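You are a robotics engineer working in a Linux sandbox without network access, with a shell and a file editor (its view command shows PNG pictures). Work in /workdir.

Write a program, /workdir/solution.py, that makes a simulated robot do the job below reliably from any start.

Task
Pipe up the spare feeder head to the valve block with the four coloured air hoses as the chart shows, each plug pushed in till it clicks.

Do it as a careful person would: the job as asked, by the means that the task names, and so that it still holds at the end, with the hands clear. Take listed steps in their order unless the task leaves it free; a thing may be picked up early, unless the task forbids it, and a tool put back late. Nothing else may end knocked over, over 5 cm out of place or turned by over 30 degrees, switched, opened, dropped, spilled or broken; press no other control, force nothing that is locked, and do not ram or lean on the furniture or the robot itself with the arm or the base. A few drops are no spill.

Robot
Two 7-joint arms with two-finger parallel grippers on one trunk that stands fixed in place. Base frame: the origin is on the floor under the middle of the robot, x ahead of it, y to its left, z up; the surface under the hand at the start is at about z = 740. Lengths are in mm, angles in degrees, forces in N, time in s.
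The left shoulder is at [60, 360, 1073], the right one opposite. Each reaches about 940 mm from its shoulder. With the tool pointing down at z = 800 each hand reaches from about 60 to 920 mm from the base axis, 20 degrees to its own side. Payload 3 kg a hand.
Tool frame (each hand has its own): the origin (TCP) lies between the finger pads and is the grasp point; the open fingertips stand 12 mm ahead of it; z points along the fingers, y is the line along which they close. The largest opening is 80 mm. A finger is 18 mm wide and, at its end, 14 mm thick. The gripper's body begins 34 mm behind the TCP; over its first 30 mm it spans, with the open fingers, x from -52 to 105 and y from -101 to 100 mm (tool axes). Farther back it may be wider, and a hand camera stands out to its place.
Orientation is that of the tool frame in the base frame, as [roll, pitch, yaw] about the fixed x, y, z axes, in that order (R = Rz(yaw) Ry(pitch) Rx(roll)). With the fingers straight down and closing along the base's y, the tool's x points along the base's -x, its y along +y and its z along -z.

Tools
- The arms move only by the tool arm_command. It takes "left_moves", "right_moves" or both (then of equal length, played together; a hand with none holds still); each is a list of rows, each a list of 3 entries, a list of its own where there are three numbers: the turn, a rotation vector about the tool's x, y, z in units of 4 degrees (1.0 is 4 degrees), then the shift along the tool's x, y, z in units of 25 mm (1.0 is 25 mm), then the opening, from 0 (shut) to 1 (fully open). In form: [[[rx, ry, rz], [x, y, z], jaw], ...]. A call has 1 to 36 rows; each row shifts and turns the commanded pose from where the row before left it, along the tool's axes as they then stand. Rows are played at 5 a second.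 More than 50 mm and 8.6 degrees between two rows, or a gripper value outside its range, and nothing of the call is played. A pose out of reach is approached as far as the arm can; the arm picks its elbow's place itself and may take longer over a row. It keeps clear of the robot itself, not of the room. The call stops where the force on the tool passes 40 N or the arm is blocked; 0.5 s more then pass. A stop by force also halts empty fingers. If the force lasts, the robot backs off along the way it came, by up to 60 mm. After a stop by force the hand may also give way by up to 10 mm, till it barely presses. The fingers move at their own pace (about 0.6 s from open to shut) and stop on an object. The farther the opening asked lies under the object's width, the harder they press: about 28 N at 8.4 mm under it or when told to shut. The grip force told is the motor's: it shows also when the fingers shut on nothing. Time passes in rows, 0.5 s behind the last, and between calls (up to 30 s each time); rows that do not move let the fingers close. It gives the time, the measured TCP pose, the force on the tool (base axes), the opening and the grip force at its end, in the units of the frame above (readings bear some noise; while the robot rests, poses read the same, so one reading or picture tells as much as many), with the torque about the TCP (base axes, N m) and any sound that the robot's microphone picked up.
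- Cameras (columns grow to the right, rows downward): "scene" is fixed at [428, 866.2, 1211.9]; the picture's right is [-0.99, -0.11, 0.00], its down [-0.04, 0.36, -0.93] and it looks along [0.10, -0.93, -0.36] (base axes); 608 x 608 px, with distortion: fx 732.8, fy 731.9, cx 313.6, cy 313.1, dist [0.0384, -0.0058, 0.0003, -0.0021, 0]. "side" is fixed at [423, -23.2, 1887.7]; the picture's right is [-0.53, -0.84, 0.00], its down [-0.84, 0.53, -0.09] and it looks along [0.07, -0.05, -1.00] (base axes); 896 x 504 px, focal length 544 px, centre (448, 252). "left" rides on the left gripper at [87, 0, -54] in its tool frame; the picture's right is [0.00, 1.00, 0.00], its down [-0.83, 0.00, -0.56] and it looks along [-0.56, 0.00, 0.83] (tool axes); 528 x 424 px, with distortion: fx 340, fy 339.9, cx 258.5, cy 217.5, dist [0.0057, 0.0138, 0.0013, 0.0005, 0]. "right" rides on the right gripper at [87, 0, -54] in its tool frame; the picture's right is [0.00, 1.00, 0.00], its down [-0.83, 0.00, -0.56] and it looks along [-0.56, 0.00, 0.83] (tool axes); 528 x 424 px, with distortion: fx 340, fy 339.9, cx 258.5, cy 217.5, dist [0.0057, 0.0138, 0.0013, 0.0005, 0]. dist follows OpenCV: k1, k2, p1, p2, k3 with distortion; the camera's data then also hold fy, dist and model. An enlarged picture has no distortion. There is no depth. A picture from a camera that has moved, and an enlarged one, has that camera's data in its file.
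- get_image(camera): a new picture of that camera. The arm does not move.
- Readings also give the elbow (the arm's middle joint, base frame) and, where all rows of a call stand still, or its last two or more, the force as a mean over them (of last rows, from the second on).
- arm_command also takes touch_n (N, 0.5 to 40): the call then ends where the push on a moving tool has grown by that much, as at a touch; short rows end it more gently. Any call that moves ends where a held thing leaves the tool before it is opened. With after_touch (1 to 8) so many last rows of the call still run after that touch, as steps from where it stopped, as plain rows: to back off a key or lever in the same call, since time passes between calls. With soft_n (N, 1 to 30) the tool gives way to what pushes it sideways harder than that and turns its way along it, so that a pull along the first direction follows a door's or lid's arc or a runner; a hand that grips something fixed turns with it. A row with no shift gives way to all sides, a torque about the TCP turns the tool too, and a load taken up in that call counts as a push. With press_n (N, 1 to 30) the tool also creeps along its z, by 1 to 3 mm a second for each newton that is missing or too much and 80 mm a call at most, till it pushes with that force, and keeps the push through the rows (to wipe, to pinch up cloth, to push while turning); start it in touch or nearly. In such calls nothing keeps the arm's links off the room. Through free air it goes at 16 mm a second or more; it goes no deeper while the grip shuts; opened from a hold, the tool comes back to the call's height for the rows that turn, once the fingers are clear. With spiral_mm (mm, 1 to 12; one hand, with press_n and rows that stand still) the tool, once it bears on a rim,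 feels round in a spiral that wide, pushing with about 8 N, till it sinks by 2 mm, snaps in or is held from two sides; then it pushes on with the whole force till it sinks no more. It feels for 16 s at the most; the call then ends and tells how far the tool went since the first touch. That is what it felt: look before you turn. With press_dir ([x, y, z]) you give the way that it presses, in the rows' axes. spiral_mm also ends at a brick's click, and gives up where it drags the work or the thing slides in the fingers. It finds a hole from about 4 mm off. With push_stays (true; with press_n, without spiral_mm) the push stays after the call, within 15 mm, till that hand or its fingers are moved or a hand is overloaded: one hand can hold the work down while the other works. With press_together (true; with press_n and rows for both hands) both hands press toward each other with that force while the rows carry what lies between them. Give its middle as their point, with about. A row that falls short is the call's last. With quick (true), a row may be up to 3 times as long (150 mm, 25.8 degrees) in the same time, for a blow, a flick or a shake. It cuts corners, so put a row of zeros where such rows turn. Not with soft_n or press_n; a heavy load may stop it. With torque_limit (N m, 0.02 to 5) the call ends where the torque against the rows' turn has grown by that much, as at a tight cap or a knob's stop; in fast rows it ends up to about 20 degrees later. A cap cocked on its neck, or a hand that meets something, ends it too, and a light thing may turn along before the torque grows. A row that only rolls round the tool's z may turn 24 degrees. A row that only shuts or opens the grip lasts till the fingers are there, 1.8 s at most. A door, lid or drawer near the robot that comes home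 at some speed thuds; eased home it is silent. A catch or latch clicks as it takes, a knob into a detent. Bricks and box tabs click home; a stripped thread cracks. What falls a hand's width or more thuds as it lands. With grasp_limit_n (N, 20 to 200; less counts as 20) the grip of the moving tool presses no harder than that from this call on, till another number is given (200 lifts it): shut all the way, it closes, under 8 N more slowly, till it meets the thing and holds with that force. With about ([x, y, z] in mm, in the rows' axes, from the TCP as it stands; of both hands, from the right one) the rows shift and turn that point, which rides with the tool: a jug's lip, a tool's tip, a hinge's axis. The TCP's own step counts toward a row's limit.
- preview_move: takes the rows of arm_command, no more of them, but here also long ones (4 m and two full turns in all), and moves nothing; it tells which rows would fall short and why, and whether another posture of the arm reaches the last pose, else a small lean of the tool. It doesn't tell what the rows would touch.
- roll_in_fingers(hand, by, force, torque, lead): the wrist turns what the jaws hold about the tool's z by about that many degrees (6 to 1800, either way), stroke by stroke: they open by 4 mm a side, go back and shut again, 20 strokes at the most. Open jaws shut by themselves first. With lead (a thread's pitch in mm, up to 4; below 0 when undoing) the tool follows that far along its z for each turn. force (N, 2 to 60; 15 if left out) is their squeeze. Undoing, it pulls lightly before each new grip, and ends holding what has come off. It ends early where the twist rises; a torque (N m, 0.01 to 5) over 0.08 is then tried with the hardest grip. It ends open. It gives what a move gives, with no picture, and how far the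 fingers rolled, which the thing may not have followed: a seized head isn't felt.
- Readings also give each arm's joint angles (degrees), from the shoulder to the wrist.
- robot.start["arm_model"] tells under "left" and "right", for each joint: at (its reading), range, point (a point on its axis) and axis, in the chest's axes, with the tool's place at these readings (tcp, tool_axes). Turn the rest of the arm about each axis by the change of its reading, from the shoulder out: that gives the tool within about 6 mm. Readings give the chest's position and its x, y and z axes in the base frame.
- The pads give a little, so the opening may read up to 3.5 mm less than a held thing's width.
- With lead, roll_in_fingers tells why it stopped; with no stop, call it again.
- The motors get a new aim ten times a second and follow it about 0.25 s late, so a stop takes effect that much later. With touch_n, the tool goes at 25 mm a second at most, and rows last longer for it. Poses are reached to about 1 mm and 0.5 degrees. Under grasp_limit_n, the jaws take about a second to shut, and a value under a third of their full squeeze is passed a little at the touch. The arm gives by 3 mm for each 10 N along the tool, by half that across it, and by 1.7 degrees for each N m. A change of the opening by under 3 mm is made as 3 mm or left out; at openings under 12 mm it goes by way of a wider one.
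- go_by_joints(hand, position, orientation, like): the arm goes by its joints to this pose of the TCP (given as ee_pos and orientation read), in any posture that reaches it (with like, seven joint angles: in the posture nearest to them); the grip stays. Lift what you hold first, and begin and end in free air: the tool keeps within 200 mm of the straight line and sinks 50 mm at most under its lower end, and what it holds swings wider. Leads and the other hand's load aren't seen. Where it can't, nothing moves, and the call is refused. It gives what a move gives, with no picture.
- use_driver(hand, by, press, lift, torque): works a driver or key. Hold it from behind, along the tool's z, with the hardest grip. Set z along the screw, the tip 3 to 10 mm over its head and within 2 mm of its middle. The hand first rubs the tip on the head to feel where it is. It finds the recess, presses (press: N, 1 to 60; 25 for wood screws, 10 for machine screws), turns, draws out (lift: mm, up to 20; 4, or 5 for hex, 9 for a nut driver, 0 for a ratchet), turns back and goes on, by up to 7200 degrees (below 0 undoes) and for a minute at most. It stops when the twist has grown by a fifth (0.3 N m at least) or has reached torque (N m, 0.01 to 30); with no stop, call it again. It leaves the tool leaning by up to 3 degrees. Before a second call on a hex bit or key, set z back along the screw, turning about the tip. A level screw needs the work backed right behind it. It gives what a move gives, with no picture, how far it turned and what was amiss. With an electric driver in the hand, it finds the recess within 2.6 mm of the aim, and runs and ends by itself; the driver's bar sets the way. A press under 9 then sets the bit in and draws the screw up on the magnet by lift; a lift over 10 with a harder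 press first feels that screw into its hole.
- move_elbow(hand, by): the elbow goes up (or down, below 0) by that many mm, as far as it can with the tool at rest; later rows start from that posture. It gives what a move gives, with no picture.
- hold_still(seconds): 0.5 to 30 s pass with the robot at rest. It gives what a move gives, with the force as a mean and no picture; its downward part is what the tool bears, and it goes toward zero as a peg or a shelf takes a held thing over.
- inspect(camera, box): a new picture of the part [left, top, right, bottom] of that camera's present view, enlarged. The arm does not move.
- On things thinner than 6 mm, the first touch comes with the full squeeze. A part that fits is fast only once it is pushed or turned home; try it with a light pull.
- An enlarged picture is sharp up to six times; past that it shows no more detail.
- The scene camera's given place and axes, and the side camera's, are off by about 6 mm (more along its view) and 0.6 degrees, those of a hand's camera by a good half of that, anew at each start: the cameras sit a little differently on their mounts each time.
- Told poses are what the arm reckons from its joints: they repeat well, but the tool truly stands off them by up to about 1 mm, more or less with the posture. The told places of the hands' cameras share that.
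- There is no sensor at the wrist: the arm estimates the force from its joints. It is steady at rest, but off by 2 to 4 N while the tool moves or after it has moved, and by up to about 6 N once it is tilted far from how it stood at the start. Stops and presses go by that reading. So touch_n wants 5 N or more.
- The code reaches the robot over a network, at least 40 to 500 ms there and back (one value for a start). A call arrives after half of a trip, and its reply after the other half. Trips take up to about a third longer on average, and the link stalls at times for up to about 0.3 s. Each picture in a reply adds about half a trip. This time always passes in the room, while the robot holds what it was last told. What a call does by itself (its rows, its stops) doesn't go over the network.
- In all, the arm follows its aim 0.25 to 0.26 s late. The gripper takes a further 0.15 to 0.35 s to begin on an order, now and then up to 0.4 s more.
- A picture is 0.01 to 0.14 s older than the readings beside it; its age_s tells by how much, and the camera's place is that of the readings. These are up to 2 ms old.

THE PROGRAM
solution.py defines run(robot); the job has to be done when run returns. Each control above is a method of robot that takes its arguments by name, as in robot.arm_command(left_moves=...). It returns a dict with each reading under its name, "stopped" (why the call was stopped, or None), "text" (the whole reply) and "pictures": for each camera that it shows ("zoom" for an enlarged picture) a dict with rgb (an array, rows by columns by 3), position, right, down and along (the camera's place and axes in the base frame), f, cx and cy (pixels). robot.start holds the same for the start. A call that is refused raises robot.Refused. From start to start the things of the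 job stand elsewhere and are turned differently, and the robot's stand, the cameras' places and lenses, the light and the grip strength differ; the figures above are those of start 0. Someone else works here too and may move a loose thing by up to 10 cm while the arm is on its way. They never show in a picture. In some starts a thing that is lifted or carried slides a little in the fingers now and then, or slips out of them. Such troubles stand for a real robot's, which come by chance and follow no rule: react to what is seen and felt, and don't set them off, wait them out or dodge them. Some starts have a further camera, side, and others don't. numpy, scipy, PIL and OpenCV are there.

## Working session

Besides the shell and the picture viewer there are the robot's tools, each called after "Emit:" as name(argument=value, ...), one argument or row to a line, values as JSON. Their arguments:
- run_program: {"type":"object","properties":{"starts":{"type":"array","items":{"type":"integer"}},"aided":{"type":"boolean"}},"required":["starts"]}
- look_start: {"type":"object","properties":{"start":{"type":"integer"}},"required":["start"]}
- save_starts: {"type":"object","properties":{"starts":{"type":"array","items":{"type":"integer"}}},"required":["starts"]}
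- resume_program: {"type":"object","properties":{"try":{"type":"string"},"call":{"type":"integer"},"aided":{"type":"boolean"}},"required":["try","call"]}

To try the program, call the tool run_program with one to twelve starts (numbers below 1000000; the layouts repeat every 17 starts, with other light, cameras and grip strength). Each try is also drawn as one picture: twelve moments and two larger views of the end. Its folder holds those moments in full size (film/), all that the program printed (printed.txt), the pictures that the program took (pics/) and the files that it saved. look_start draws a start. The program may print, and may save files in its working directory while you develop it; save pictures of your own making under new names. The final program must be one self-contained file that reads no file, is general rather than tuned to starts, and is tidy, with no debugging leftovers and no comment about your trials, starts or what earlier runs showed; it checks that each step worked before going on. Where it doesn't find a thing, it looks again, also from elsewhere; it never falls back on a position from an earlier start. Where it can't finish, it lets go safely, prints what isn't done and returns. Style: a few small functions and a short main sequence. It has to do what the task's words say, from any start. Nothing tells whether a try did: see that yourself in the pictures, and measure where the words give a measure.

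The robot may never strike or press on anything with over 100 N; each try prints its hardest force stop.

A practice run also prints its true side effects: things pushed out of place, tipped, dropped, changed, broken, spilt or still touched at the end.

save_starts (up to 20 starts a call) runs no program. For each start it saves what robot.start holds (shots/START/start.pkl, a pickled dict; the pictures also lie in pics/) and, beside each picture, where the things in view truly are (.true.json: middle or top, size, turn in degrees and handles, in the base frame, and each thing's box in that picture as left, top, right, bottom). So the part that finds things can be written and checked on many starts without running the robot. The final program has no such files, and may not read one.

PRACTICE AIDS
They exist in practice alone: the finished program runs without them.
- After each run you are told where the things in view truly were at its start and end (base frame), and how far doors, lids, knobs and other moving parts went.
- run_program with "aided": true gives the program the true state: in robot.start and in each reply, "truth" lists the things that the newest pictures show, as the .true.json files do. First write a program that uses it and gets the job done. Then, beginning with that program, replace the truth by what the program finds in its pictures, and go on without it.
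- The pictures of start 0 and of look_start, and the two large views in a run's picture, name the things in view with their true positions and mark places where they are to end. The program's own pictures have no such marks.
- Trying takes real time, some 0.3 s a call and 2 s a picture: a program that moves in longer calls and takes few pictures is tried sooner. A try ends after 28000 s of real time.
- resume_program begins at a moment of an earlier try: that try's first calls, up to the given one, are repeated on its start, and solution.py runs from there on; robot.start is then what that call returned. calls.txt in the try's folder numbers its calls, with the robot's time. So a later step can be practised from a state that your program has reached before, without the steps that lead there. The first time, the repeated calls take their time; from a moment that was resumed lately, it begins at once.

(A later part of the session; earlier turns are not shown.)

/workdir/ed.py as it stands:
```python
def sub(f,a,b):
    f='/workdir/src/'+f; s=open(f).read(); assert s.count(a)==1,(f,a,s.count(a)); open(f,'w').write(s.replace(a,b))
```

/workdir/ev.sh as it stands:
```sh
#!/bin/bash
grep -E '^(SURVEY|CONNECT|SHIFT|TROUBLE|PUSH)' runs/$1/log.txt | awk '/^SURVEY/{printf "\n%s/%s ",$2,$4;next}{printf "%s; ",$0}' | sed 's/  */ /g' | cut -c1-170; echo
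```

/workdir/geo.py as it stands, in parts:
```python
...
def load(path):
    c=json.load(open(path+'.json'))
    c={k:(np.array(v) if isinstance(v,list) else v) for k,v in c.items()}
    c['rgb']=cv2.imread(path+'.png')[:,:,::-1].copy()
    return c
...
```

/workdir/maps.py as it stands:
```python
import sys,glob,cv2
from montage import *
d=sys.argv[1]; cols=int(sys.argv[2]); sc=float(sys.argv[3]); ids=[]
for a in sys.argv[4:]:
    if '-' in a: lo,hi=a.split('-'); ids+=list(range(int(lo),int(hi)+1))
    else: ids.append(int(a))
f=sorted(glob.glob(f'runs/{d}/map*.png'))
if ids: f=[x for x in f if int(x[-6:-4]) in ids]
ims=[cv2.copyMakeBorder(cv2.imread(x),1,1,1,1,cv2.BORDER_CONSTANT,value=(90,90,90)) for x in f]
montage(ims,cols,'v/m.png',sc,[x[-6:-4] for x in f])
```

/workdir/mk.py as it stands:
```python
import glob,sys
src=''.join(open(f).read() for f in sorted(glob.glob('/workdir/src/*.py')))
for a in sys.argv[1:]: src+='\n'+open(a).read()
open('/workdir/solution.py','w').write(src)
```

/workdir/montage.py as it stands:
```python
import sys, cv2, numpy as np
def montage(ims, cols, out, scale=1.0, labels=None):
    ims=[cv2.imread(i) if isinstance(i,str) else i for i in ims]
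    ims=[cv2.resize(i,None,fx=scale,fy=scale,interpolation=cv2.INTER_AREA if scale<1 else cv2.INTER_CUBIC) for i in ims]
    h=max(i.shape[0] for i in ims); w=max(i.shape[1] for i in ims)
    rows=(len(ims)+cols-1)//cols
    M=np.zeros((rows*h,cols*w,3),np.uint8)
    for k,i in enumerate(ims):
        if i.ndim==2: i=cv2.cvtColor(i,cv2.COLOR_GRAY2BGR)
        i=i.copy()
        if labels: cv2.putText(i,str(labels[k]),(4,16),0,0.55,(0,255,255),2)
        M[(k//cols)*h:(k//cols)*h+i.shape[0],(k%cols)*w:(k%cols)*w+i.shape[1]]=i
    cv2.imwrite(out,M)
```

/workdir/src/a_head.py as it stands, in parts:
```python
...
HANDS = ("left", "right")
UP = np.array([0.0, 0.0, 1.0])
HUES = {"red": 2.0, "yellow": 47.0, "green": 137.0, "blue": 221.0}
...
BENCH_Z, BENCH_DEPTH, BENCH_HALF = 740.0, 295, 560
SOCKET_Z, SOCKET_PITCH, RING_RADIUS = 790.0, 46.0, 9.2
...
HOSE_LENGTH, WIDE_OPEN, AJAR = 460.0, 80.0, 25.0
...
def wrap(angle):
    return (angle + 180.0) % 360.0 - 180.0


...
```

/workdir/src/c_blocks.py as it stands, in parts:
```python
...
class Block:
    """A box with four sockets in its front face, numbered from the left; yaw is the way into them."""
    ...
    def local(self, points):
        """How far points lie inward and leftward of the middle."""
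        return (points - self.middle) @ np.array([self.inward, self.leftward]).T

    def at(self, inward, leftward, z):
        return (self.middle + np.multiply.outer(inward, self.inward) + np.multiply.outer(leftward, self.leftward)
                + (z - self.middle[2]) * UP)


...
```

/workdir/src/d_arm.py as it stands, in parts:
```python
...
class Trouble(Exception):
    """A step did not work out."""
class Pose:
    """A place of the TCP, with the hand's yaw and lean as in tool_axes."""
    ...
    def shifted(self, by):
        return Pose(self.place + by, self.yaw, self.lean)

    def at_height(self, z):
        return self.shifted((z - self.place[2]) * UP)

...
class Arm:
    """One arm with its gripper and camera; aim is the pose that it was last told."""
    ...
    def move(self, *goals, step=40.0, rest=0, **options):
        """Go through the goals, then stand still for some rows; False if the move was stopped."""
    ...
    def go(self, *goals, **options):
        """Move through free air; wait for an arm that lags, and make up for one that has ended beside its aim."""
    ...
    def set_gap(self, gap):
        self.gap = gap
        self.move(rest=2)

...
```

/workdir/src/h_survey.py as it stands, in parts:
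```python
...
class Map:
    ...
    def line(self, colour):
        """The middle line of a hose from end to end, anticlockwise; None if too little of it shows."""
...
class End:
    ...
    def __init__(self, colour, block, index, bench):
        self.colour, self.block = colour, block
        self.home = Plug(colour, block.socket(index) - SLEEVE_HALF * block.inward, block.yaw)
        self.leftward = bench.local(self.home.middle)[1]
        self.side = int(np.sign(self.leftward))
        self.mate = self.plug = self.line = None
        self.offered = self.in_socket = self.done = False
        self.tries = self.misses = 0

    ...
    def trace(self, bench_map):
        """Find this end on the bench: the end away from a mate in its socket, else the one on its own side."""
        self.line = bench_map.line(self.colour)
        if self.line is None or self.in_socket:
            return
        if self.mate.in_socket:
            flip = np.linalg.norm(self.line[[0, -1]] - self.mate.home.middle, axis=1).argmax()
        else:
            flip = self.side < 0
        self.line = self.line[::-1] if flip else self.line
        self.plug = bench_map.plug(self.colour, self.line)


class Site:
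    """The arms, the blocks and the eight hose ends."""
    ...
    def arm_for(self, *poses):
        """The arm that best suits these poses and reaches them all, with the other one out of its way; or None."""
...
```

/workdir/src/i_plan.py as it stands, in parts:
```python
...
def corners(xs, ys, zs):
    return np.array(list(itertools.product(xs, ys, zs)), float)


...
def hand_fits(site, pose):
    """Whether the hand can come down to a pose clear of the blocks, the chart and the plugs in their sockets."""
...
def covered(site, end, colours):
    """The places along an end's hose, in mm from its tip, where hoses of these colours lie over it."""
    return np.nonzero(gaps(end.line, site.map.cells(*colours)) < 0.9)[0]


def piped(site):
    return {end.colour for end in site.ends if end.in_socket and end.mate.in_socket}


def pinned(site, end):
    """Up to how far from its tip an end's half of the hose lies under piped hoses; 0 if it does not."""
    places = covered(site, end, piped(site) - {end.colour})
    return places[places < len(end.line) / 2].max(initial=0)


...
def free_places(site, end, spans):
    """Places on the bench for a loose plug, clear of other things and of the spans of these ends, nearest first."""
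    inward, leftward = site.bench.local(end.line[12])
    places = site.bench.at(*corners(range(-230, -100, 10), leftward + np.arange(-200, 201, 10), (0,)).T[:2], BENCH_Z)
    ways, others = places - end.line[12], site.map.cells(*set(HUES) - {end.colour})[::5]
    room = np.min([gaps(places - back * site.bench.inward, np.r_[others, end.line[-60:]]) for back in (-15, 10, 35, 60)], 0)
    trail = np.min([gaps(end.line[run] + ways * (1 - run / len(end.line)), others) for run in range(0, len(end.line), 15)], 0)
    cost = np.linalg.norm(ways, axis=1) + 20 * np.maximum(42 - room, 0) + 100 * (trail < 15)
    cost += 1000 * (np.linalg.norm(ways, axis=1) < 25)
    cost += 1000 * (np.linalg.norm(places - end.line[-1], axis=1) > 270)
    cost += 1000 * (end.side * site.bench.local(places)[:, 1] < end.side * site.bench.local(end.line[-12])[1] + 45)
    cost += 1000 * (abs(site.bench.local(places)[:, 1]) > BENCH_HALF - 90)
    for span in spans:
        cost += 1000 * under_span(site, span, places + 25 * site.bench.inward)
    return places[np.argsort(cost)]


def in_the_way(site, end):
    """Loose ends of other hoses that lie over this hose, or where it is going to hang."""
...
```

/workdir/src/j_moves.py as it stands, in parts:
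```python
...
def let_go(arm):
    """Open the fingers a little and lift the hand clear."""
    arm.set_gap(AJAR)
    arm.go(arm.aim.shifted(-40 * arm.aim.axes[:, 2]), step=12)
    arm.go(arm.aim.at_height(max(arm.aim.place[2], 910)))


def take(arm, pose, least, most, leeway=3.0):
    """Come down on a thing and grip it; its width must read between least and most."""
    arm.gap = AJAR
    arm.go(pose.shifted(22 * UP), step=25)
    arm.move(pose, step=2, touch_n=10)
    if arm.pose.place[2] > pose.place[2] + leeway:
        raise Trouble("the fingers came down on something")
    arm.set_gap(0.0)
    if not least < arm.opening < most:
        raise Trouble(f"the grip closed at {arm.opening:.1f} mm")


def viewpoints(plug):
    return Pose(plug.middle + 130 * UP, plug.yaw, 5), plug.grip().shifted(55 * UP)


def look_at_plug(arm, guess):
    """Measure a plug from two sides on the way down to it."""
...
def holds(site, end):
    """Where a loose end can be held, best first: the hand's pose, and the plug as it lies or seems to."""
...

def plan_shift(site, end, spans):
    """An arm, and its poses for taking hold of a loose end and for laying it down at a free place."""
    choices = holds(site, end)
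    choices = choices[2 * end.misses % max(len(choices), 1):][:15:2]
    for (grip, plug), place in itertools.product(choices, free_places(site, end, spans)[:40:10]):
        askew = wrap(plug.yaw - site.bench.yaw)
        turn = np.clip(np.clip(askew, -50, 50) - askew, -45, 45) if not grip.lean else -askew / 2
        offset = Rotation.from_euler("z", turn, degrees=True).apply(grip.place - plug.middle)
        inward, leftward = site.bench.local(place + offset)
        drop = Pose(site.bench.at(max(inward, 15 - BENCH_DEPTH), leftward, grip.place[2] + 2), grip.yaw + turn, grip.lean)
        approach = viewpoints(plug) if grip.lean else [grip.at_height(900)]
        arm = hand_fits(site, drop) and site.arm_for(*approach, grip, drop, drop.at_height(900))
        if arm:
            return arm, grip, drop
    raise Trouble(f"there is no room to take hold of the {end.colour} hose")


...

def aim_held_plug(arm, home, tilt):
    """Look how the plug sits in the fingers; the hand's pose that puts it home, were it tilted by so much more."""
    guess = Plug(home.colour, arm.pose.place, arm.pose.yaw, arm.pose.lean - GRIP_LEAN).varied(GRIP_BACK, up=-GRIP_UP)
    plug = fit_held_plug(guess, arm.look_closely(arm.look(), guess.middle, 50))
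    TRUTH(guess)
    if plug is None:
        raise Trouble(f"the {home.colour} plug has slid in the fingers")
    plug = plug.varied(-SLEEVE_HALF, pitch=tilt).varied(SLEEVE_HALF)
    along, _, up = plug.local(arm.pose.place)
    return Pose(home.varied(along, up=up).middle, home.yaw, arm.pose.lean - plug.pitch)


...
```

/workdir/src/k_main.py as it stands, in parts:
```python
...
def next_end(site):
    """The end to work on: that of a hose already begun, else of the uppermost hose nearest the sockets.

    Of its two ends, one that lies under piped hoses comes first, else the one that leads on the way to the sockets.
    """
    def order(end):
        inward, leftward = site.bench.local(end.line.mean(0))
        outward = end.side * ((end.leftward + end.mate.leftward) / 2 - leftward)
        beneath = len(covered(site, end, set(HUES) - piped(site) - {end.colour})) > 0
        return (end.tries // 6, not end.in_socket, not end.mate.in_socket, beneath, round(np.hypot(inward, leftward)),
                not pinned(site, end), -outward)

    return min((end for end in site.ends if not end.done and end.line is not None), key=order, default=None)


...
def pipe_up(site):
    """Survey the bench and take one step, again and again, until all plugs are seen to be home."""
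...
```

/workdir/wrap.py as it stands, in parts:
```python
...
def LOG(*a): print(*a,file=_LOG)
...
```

View /workdir/runs/021_start26/film.png

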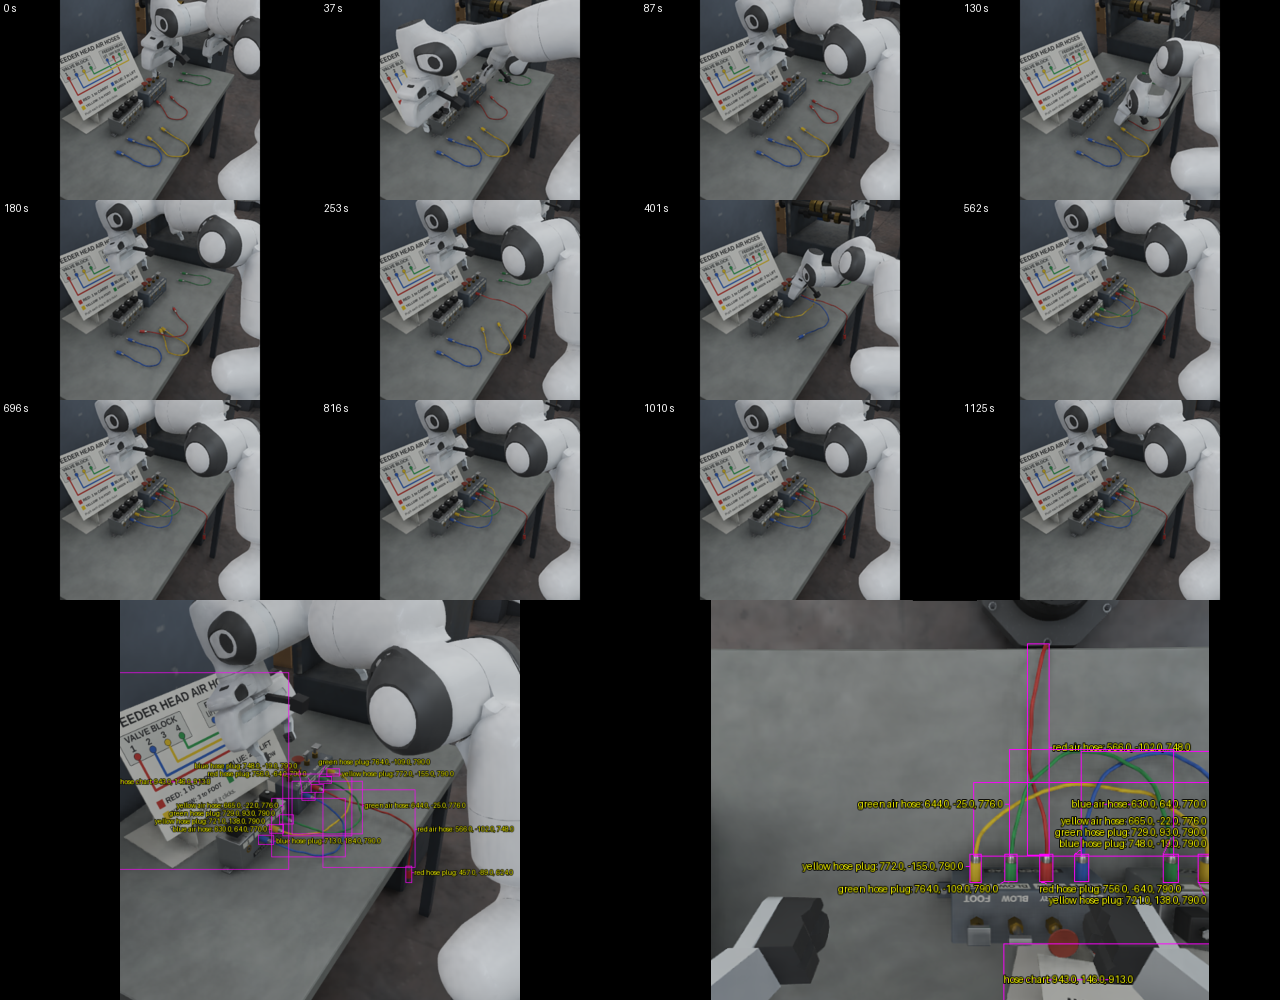

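```bash
cd /workdir && python3 - <<'E'
from ed import sub
sub('k_main.py','''        beneath = len(covered(site, end, set(HUES) - piped(site) - {end.colour})) > 0
        return (end.tries // 6, not end.in_socket, not end.mate.in_socket, beneath, round(np.hypot(inward, leftward)),
                not pinned(site, end), -outward)
''','''        return (end.tries // 6, not end.in_socket, not end.mate.in_socket, bool(in_the_way(site, end)),
                round(np.hypot(inward, leftward)), not pinned(site, end), -outward)
''')
sub('k_main.py','else of the uppermost hose nearest the sockets.','else of the nearest one with nothing in its way.')
sub('j_moves.py','''    arm.set_gap(AJAR)
    arm.go(arm.aim.shifted(-40''','''    arm.set_gap(max(arm.gap, AJAR))
    arm.go(arm.aim.shifted(-40''')
sub('j_moves.py','''def take(arm, pose, least, most, leeway=3.0):
    """Come down on a thing and grip it; its width must read between least and most."""
''','''def rake(arm):
    """Sweep aside what lies under the fingertips, by opening them while they bear lightly on it."""
    for arm.gap in (AJAR, AJAR + 35):
        arm.move(rest=5, press_n=7)
        arm.aim = arm.pose


def take(arm, pose, least, most, leeway=3.0):
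    """Come down on a thing and grip it, higher up if it arches over the bench; it must read least to most wide."""
''')
sub('j_moves.py','''        raise Trouble("the fingers came down on something")
    arm.set_gap(0.0)
''','''        if pose.place[2] < SOCKET_Z - 10:
            rake(arm)
        raise Trouble("the fingers came down on something")
    arm.set_gap(0.0)
    while arm.opening < 1 and arm.aim.place[2] < BENCH_Z + 35:
        arm.set_gap(AJAR)
        arm.go(arm.aim.shifted(14 * UP))
        arm.set_gap(0.0)
''')
sub('i_plan.py','''    places = site.bench.at(*corners(range(-230, -100, 10), leftward + np.arange(-200, 201, 10), (0,)).T[:2], BENCH_Z)
''','''    depths = range(-190 if end.mate.in_socket else -230, -100, 10)
    places = site.bench.at(*corners(depths, leftward + np.arange(-200, 201, 10), (0,)).T[:2], BENCH_Z)
''')
sub('i_plan.py','''    inward, leftward = site.bench.local(end.line[12])
    depths''','''    leftward = site.bench.local(end.line[12])[1]
    depths''')
s=open('src/j_moves.py').read()
i=s.index('def plan_shift'); j=s.index('def aim_held_plug')
s=s[:i]+'''def drop_pose(site, end, grip, plug, place):
    """The hand's pose that lays a plug at a place and turns it towards the sockets; a dangling one is swung aboard."""
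    if end.dangles:
        inward, leftward, turn = -140, site.bench.local(grip.place)[1] + 80 * end.side, -90 * end.side
    else:
        askew = wrap(plug.yaw - site.bench.yaw)
        turn = -askew / 2 if grip.lean else np.clip(np.clip(askew, -50, 50) - askew, -45, 45)
        inward, leftward = site.bench.local(place + Rotation.from_euler("z", turn, True).apply(grip.place - plug.middle))
    return Pose(site.bench.at(max(inward, 15 - BENCH_DEPTH), leftward, grip.place[2] + 2), grip.yaw + turn, grip.lean)


def plan_shift(site, end, spans):
    """An arm, and its poses for taking hold of a loose end and for laying it down at a free place."""
    choices = holds(site, end)
    choices = choices[2 * end.misses % max(len(choices), 1):][:15:2]
    for (grip, plug), place in itertools.product(choices, free_places(site, end, spans)[:40:10]):
        drop = drop_pose(site, end, grip, plug, place)
        approach = viewpoints(plug) if grip.lean else [grip.at_height(900)]
        arm = hand_fits(site, drop) and site.arm_for(*approach, grip, drop, drop.at_height(900))
        if arm:
            return arm, grip, drop
    raise Trouble(f"there is no room to take hold of the {end.colour} hose")


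def shift(site, end, spans):
    """Lay a loose end at a free place, holding it by its plug or else by the hose behind that."""
    arm, grip, drop = plan_shift(site, end, spans)
    LOG('SHIFT', end.colour, end.side, arm.hand, 'lean', round(grip.lean), site.bench.local(grip.place), round(grip.yaw - site.bench.yaw), '->', site.bench.local(drop.place), round(drop.yaw - site.bench.yaw))
    if grip.lean:
        take(arm, look_at_plug(arm, end.plug).grip(), 11.5, 16.0, leeway=5.5)
    else:
        arm.go(grip.at_height(900))
        take(arm, grip, 1.0, 11.0)
    lift = (140 if end.dangles else 25) * UP
    arm.move(arm.aim.shifted(25 * UP), drop.shifted(lift), step=5, touch_n=10)
    arm.move(arm.aim.at_height(drop.place[2]), step=5, touch_n=10)
    let_go(arm)


'''+s[j:]
open('src/j_moves.py','w').write(s)
sub('h_survey.py','self.offered = self.in_socket = self.done = False','self.offered = self.in_socket = self.done = self.dangles = False')
sub('h_survey.py','''        self.plug = bench_map.plug(self.colour, self.line)
''','''        self.plug = bench_map.plug(self.colour, self.line)
        self.dangles = not self.plug and bench_map.bench.local(self.line[0])[0] < 12 - BENCH_DEPTH
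''')
E
cat > mkres.py <<'E'
import sys,pickle,os,numpy as np
c=pickle.load(open(f'/workdir/runs/{sys.argv[1]}/cal.pkl','rb'))
open('/workdir/resume.py','w').write(f'''
def _run(robot):
    global ROUNDS
    ROUNDS={sys.argv[2]}
    robot.start.setdefault('arm_model',dict(left=dict(point=[[60,360,0]]),right=dict(point=[[60,-360,0]])))
    robot.start.setdefault('chest position',[0,0,1073])
    robot.start['pictures']={{h:robot.get_image(camera=h)['pictures'][h] for h in HANDS}}
    arms=[Arm(robot,h) for h in HANDS]
    for a,m,g in zip(arms,{[m.tolist() for m in c['mounts']]},{[g.tolist() for g in c['gains']]}): a.mount,a.gains,a.easy_joints=np.array(m),np.array(g),[0,0,0,115,0,70,0]
    site=Site(arms,[Block(*b) for b in {[(b[0].tolist(),float(b[1])) for b in c['blocks']]}],{{'red': (0, 1), 'yellow': (2, 3), 'green': (3, 2), 'blue': (1, 0)}})
    for e in site.ends: e.offered=True
    pipe_up(site); print(sum(e.done for e in site.ends),'done')
''')
os.system('cd /workdir && python3 mk.py wrap.py resume.py')
E
python3 mkres.py 021_start26 4; sed -n 176,180p runs/021_start26/calls.txt | cut -c1-100; grep -B8 "^SURVEY 10 " runs/021_start27/log.txt | cut -c1-50
```

```text
176 243.7 s arm_command
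177 246.5 s arm_command
178 248.9 s arm_command
179 249.0 s get_image
180 249.2 s get_image
# 288 get_image left
# 289 get_image right
# 290 inspect left
   socket green -0.8 1.0
   socket blue -1.0 1.0
# 291 inspect right
   socket green -0.6 1.0
   socket blue -0.6 1.0
SURVEY 10 done 4
```

Emit:
resume_program(
  try="021_start26",
  call=178,
  aided=true,
)

```text
start 26: the program ran to its end; ended at 408 s after 110 calls; force stops 0; side effects: none; picture: runs/022_start26/film.png
truly, at the start (base frame, mm): red air hose middle [622.0, -47.0, 743.0]; red hose plug middle [742.0, -49.0, 747.0], turned -113.0 degrees; red hose plug middle [708.0, -132.0, 747.0], turned -113.0 degrees; blue air hose middle [536.0, 282.0, 743.0]; blue hose plug middle [637.0, 348.0, 747.0], turned -79.0 degrees; blue hose plug middle [654.0, 259.0, 747.0], turned -79.0 degrees; yellow air hose middle [474.0, 166.0, 743.0]; yellow hose plug middle [591.0, 197.0, 747.0], turned -97.0 degrees; yellow hose plug middle [580.0, 108.0, 747.0], turned -97.0 degrees; green air hose middle [693.0, -398.0, 743.0]; green hose plug middle [781.0, -316.0, 747.0], turned -69.0 degrees; green hose plug middle [813.0, -400.0, 747.0], turned -69.0 degrees
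truly, at the end (base frame, mm): red air hose middle [651.0, 73.0, 775.0]; red hose plug middle [705.0, 229.0, 790.0], turned -80.0 degrees; red hose plug middle [756.0, -64.0, 790.0], turned -81.0 degrees; blue air hose middle [536.0, 282.0, 743.0]; blue hose plug middle [637.0, 348.0, 747.0], turned -79.0 degrees; blue hose plug middle [654.0, 259.0, 747.0], turned -79.0 degrees; yellow air hose middle [665.0, -23.0, 776.0]; yellow hose plug middle [721.0, 138.0, 790.0], turned -79.0 degrees; yellow hose plug middle [772.0, -155.0, 790.0], turned -81.0 degrees; green air hose middle [693.0, -398.0, 743.0]; green hose plug middle [781.0, -316.0, 747.0], turned -69.0 degrees; green hose plug middle [813.0, -400.0, 747.0], turned -69.0 degrees; hose chart middle [943.0, 146.0, 913.0], turned -90.0 degrees
4 done
```

```bash
cd /workdir && ./ev.sh 022_start26; awk '/^SURVEY 0/{f=1} f&&/^#.* J /{print} /^SURVEY 1/{exit}' runs/022_start26/log.txt | sed 's/ J .*//' | cut -c1-120 | sed -n 4,14p; python3 mkres.py 021_start27 16
```

```text
0/1 SHIFT red 1 left lean 0 [-243.1 -113. ] -10 -> [-140. -33.] -100; 
1/1 CONNECT red 1 left [-126. 13.] 30; 
2/2 CONNECT yellow -1 right [-206.6 30.4] -50; 
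3/3 CONNECT yellow 1 left [-162.3 8.5] 72; 

# 13 264.6 l 11 {'touch_n': 10} [526.4, -113.7, 752.8] [179.8, -0.4, -179.6] F [-0.3, 1.1, 0.4] o 25.4
# 14 266.0 l 2  [526.5, -113.7, 752.9] [179.8, -0.4, -179.6] F [-0.3, 1.0, 0.3] o 0.0
# 15 267.4 l 2  [526.5, -113.8, 752.9] [179.8, -0.4, -179.6] F [-0.4, 1.0, 0.2] o 25.0
# 16 268.2 l 1  [526.1, -113.7, 766.8] [179.9, -0.4, -179.5] F [-0.1, 1.1, -1.1] o 25.0
# 17 269.6 l 2  [526.2, -113.7, 766.9] [179.9, -0.4, -179.5] F [-0.2, 1.0, -0.7] o 3.5
# 18 277.4 l 36 {'touch_n': 10} [607.1, -25.7, 884.5] [-179.7, -0.3, 98.4] F [0.5, -0.7, -1.2] o 3.5
# 19 278.6 l 3 {'touch_n': 10} [614.9, -17.4, 893.7] [-179.6, -0.2, 90.5] F [0.4, -0.5, -2.0] o 3.5
# 20 284.9 l 28 {'touch_n': 10} [614.4, -17.0, 753.5] [-179.6, -0.2, 90.0] F [0.4, 0.9, 0.6] o 3.5
# 21 286.3 l 2  [613.7, -16.6, 753.5] [-179.6, -0.2, 90.0] F [0.6, 0.9, -0.5] o 24.6
# 22 287.7 l 4  [614.1, -16.9, 793.6] [-179.6, -0.2, 90.0] F [0.2, 0.4, -1.1] o 24.6
# 23 288.9 l 3  [614.8, -17.0, 908.4] [-179.6, -0.2, 90.1] F [1.2, 0.1, -2.8] o 24.6
```

Emit:
resume_program(
  try="021_start27",
  call=287,
  aided=true,
)

```text
start 27: the program ran to its end; ended at 793 s after 227 calls; force stops 0; side effects: none; picture: runs/023_start27/film.png
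truly, at the start (base frame, mm): red air hose middle [499.0, -4.0, 743.0]; red hose plug middle [619.0, -7.0, 747.0], turned -113.0 degrees; red hose plug middle [584.0, -90.0, 747.0], turned -113.0 degrees; blue air hose middle [605.0, 423.0, 743.0]; blue hose plug middle [720.0, 389.0, 747.0], turned -129.0 degrees; blue hose plug middle [664.0, 318.0, 747.0], turned -129.0 degrees; yellow air hose middle [427.0, 31.0, 745.0]; yellow hose plug middle [542.0, 66.0, 747.0], turned -95.0 degrees; yellow hose plug middle [536.0, -22.0, 748.0], turned -96.0 degrees; green air hose middle [354.0, -309.0, 741.0]; green hose plug middle [467.0, -269.0, 747.0], turned -93.0 degrees; green hose plug middle [463.0, -358.0, 747.0], turned -92.0 degrees
truly, at the end (base frame, mm): red air hose middle [407.0, 40.0, 746.0]; red hose plug middle [530.0, 159.0, 747.0], turned -59.0 degrees; red hose plug middle [479.0, -89.0, 748.0], turned -120.0 degrees; blue air hose middle [566.0, 18.0, 768.0]; blue hose plug middle [675.0, 115.0, 790.0], turned -93.0 degrees; blue hose plug middle [661.0, -90.0, 790.0], turned -95.0 degrees; yellow air hose middle [405.0, 31.0, 744.0]; yellow hose plug middle [523.0, 138.0, 747.0], turned -68.0 degrees; yellow hose plug middle [479.0, -110.0, 748.0], turned -134.0 degrees; green air hose middle [561.0, -71.0, 766.0]; green hose plug middle [669.0, 23.0, 790.0], turned -94.0 degrees; green hose plug middle [654.0, -182.0, 790.0], turned -94.0 degrees
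4 done
```

```bash
cd /workdir && ./ev.sh 023_start27 | cut -c1-130; awk '/^SURVEY 0/{f=1} f&&/^#.* J /{print} /^SURVEY 1/{exit}' runs/023_start27/log.txt | sed 's/ J .[^]]*.//' | cut -c1-180 | sed -n 4,11p; python3 maps.py 023_start27 3 0.4 0-5 8 12 15
```

```text
0/4 SHIFT red 1 right lean 20 [-115. 148.7] 18 -> [-126.9 181.3] 9; TROUBLE the fingers came down on something; 
1/4 SHIFT red 1 right lean 20 [-120.3 157.9] 17 -> [-116.9 197.4] 9; TROUBLE the fingers came down on something; 
2/4 SHIFT yellow 1 right lean 20 [-133.4 138.4] 2 -> [-117. 209.5] 1; TROUBLE the fingers came down on something; 
3/4 SHIFT yellow 1 right lean 20 [-132.8 138. ] 4 -> [-167. 199.4] 2; TROUBLE the fingers came down on something; 
4/4 SHIFT red -1 left lean 20 [-178.5 -18.6] 0 -> [-227. -76.6] 0; TROUBLE the fingers came down on something; 
5/4 SHIFT red -1 left lean 0 [-248.9 -8.4] -6 -> [-280. -56.3] -6; 
6/4 SHIFT red 1 right lean 20 [-160.3 124.5] 25 -> [-166.8 156.6] 13; TROUBLE the fingers came down on something; 
7/4 SHIFT red 1 right lean 0 [-287.1 87.8] 32 -> [-280. 118.5] 32; 
8/4 TROUBLE there is no room to take hold of the yellow hose; 
9/4 TROUBLE there is no room to take hold of the yellow hose; 
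10/4 TROUBLE there is no room to take hold of the yellow hose; 
11/4 TROUBLE there is no room to take hold of the yellow hose; 
12/4 TROUBLE there is no room to take hold of the yellow hose; 
13/4 TROUBLE there is no room to take hold of the yellow hose; 
14/4 TROUBLE there is no room to take hold of the yellow hose; 
15/4 TROUBLE there is no room to take hold of the yellow hose; 

# 17 497.8 r 2  [568.1, 122.1, 776.4] [-179.6, 20.2, -163.1] F [0.4, -2.5, 1.4] o 24.9 
# 18 499.9 r 11 {'touch_n': 10} [568.5, 123.1, 773.4] [-179.6, 20.5, -163.1] F [1.0, -2.8, 3.5] o 24.9 ["stopped in row 7 (right hand): the force on the tool changed by as much as 
# 19 501.8 r 5 {'press_n': 7} [569.4, 124.2, 768.6] [-179.9, 20.1, -163.0] F [-2.0, -2.2, 4.7] o 24.9 
# 20 504.0 r 5 {'press_n': 7} [572.8, 124.2, 759.0] [-179.8, 20.2, -163.0] F [1.2, -1.6, 4.5] o 59.9 
# 21 505.2 r 2  [572.9, 124.2, 759.0] [-179.8, 20.2, -162.9] F [1.0, -1.7, 4.4] o 59.9 
# 22 506.8 r 4  [559.8, 119.5, 794.4] [-179.9, 20.1, -163.1] F [-0.3, -2.2, -0.7] o 59.9 
# 23 508.2 r 3  [559.9, 119.7, 908.3] [180.0, 20.1, -163.0] F [1.0, -2.5, -0.9] o 59.9 
# 24 511.6 r 13  [549.5, -245.3, 1108.5] [-179.8, -25.0, 175.8] F [-0.7, 0.3, -1.2] o 79.8 
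```

View /workdir/v/m.png

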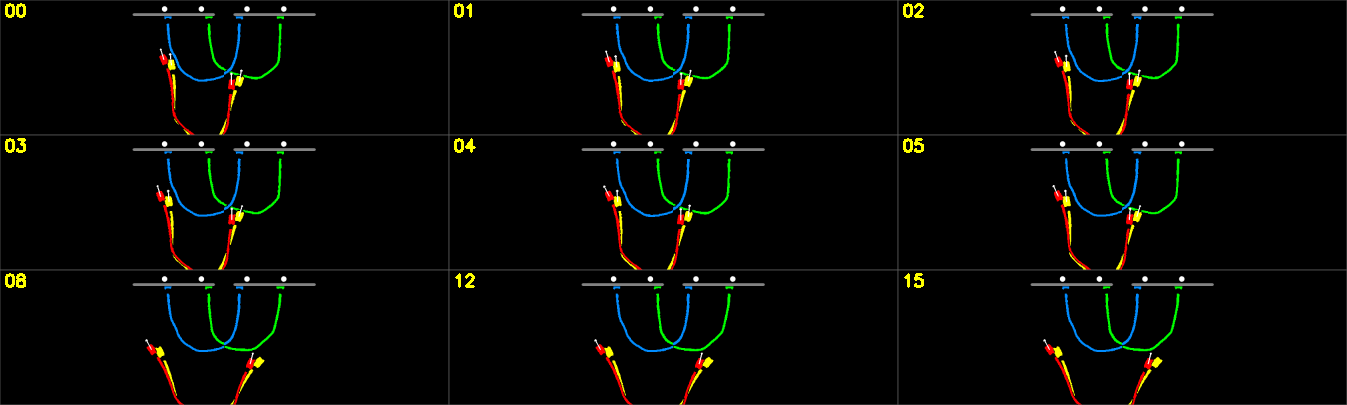

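```bash
cd /workdir && python3 - <<'E'
from ed import sub
s=open('src/j_moves.py').read()
i=s.index('def rake'); j=s.index('def take')
open('src/j_moves.py','w').write(s[:i]+s[j:])
sub('j_moves.py','''        if pose.place[2] < SOCKET_Z - 10:
            rake(arm)
''','')
sub('j_moves.py','arm.set_gap(max(arm.gap, AJAR))','arm.set_gap(AJAR)')
E
cat > sum.sh <<'E'
#!/bin/bash
for d in runs/$1_*; do echo ${d#runs/} $(grep -c SURVEY $d/log.txt) "$(grep ^TROUBLE $d/log.txt | grep -v INJ| cut -c9-70 | sort | uniq -c | tr -s '\n ' '; ')"; done
E
chmod +x sum.sh; python3 mk.py wrap.py; python3 -m py_compile solution.py
```

```text
(no output)
```

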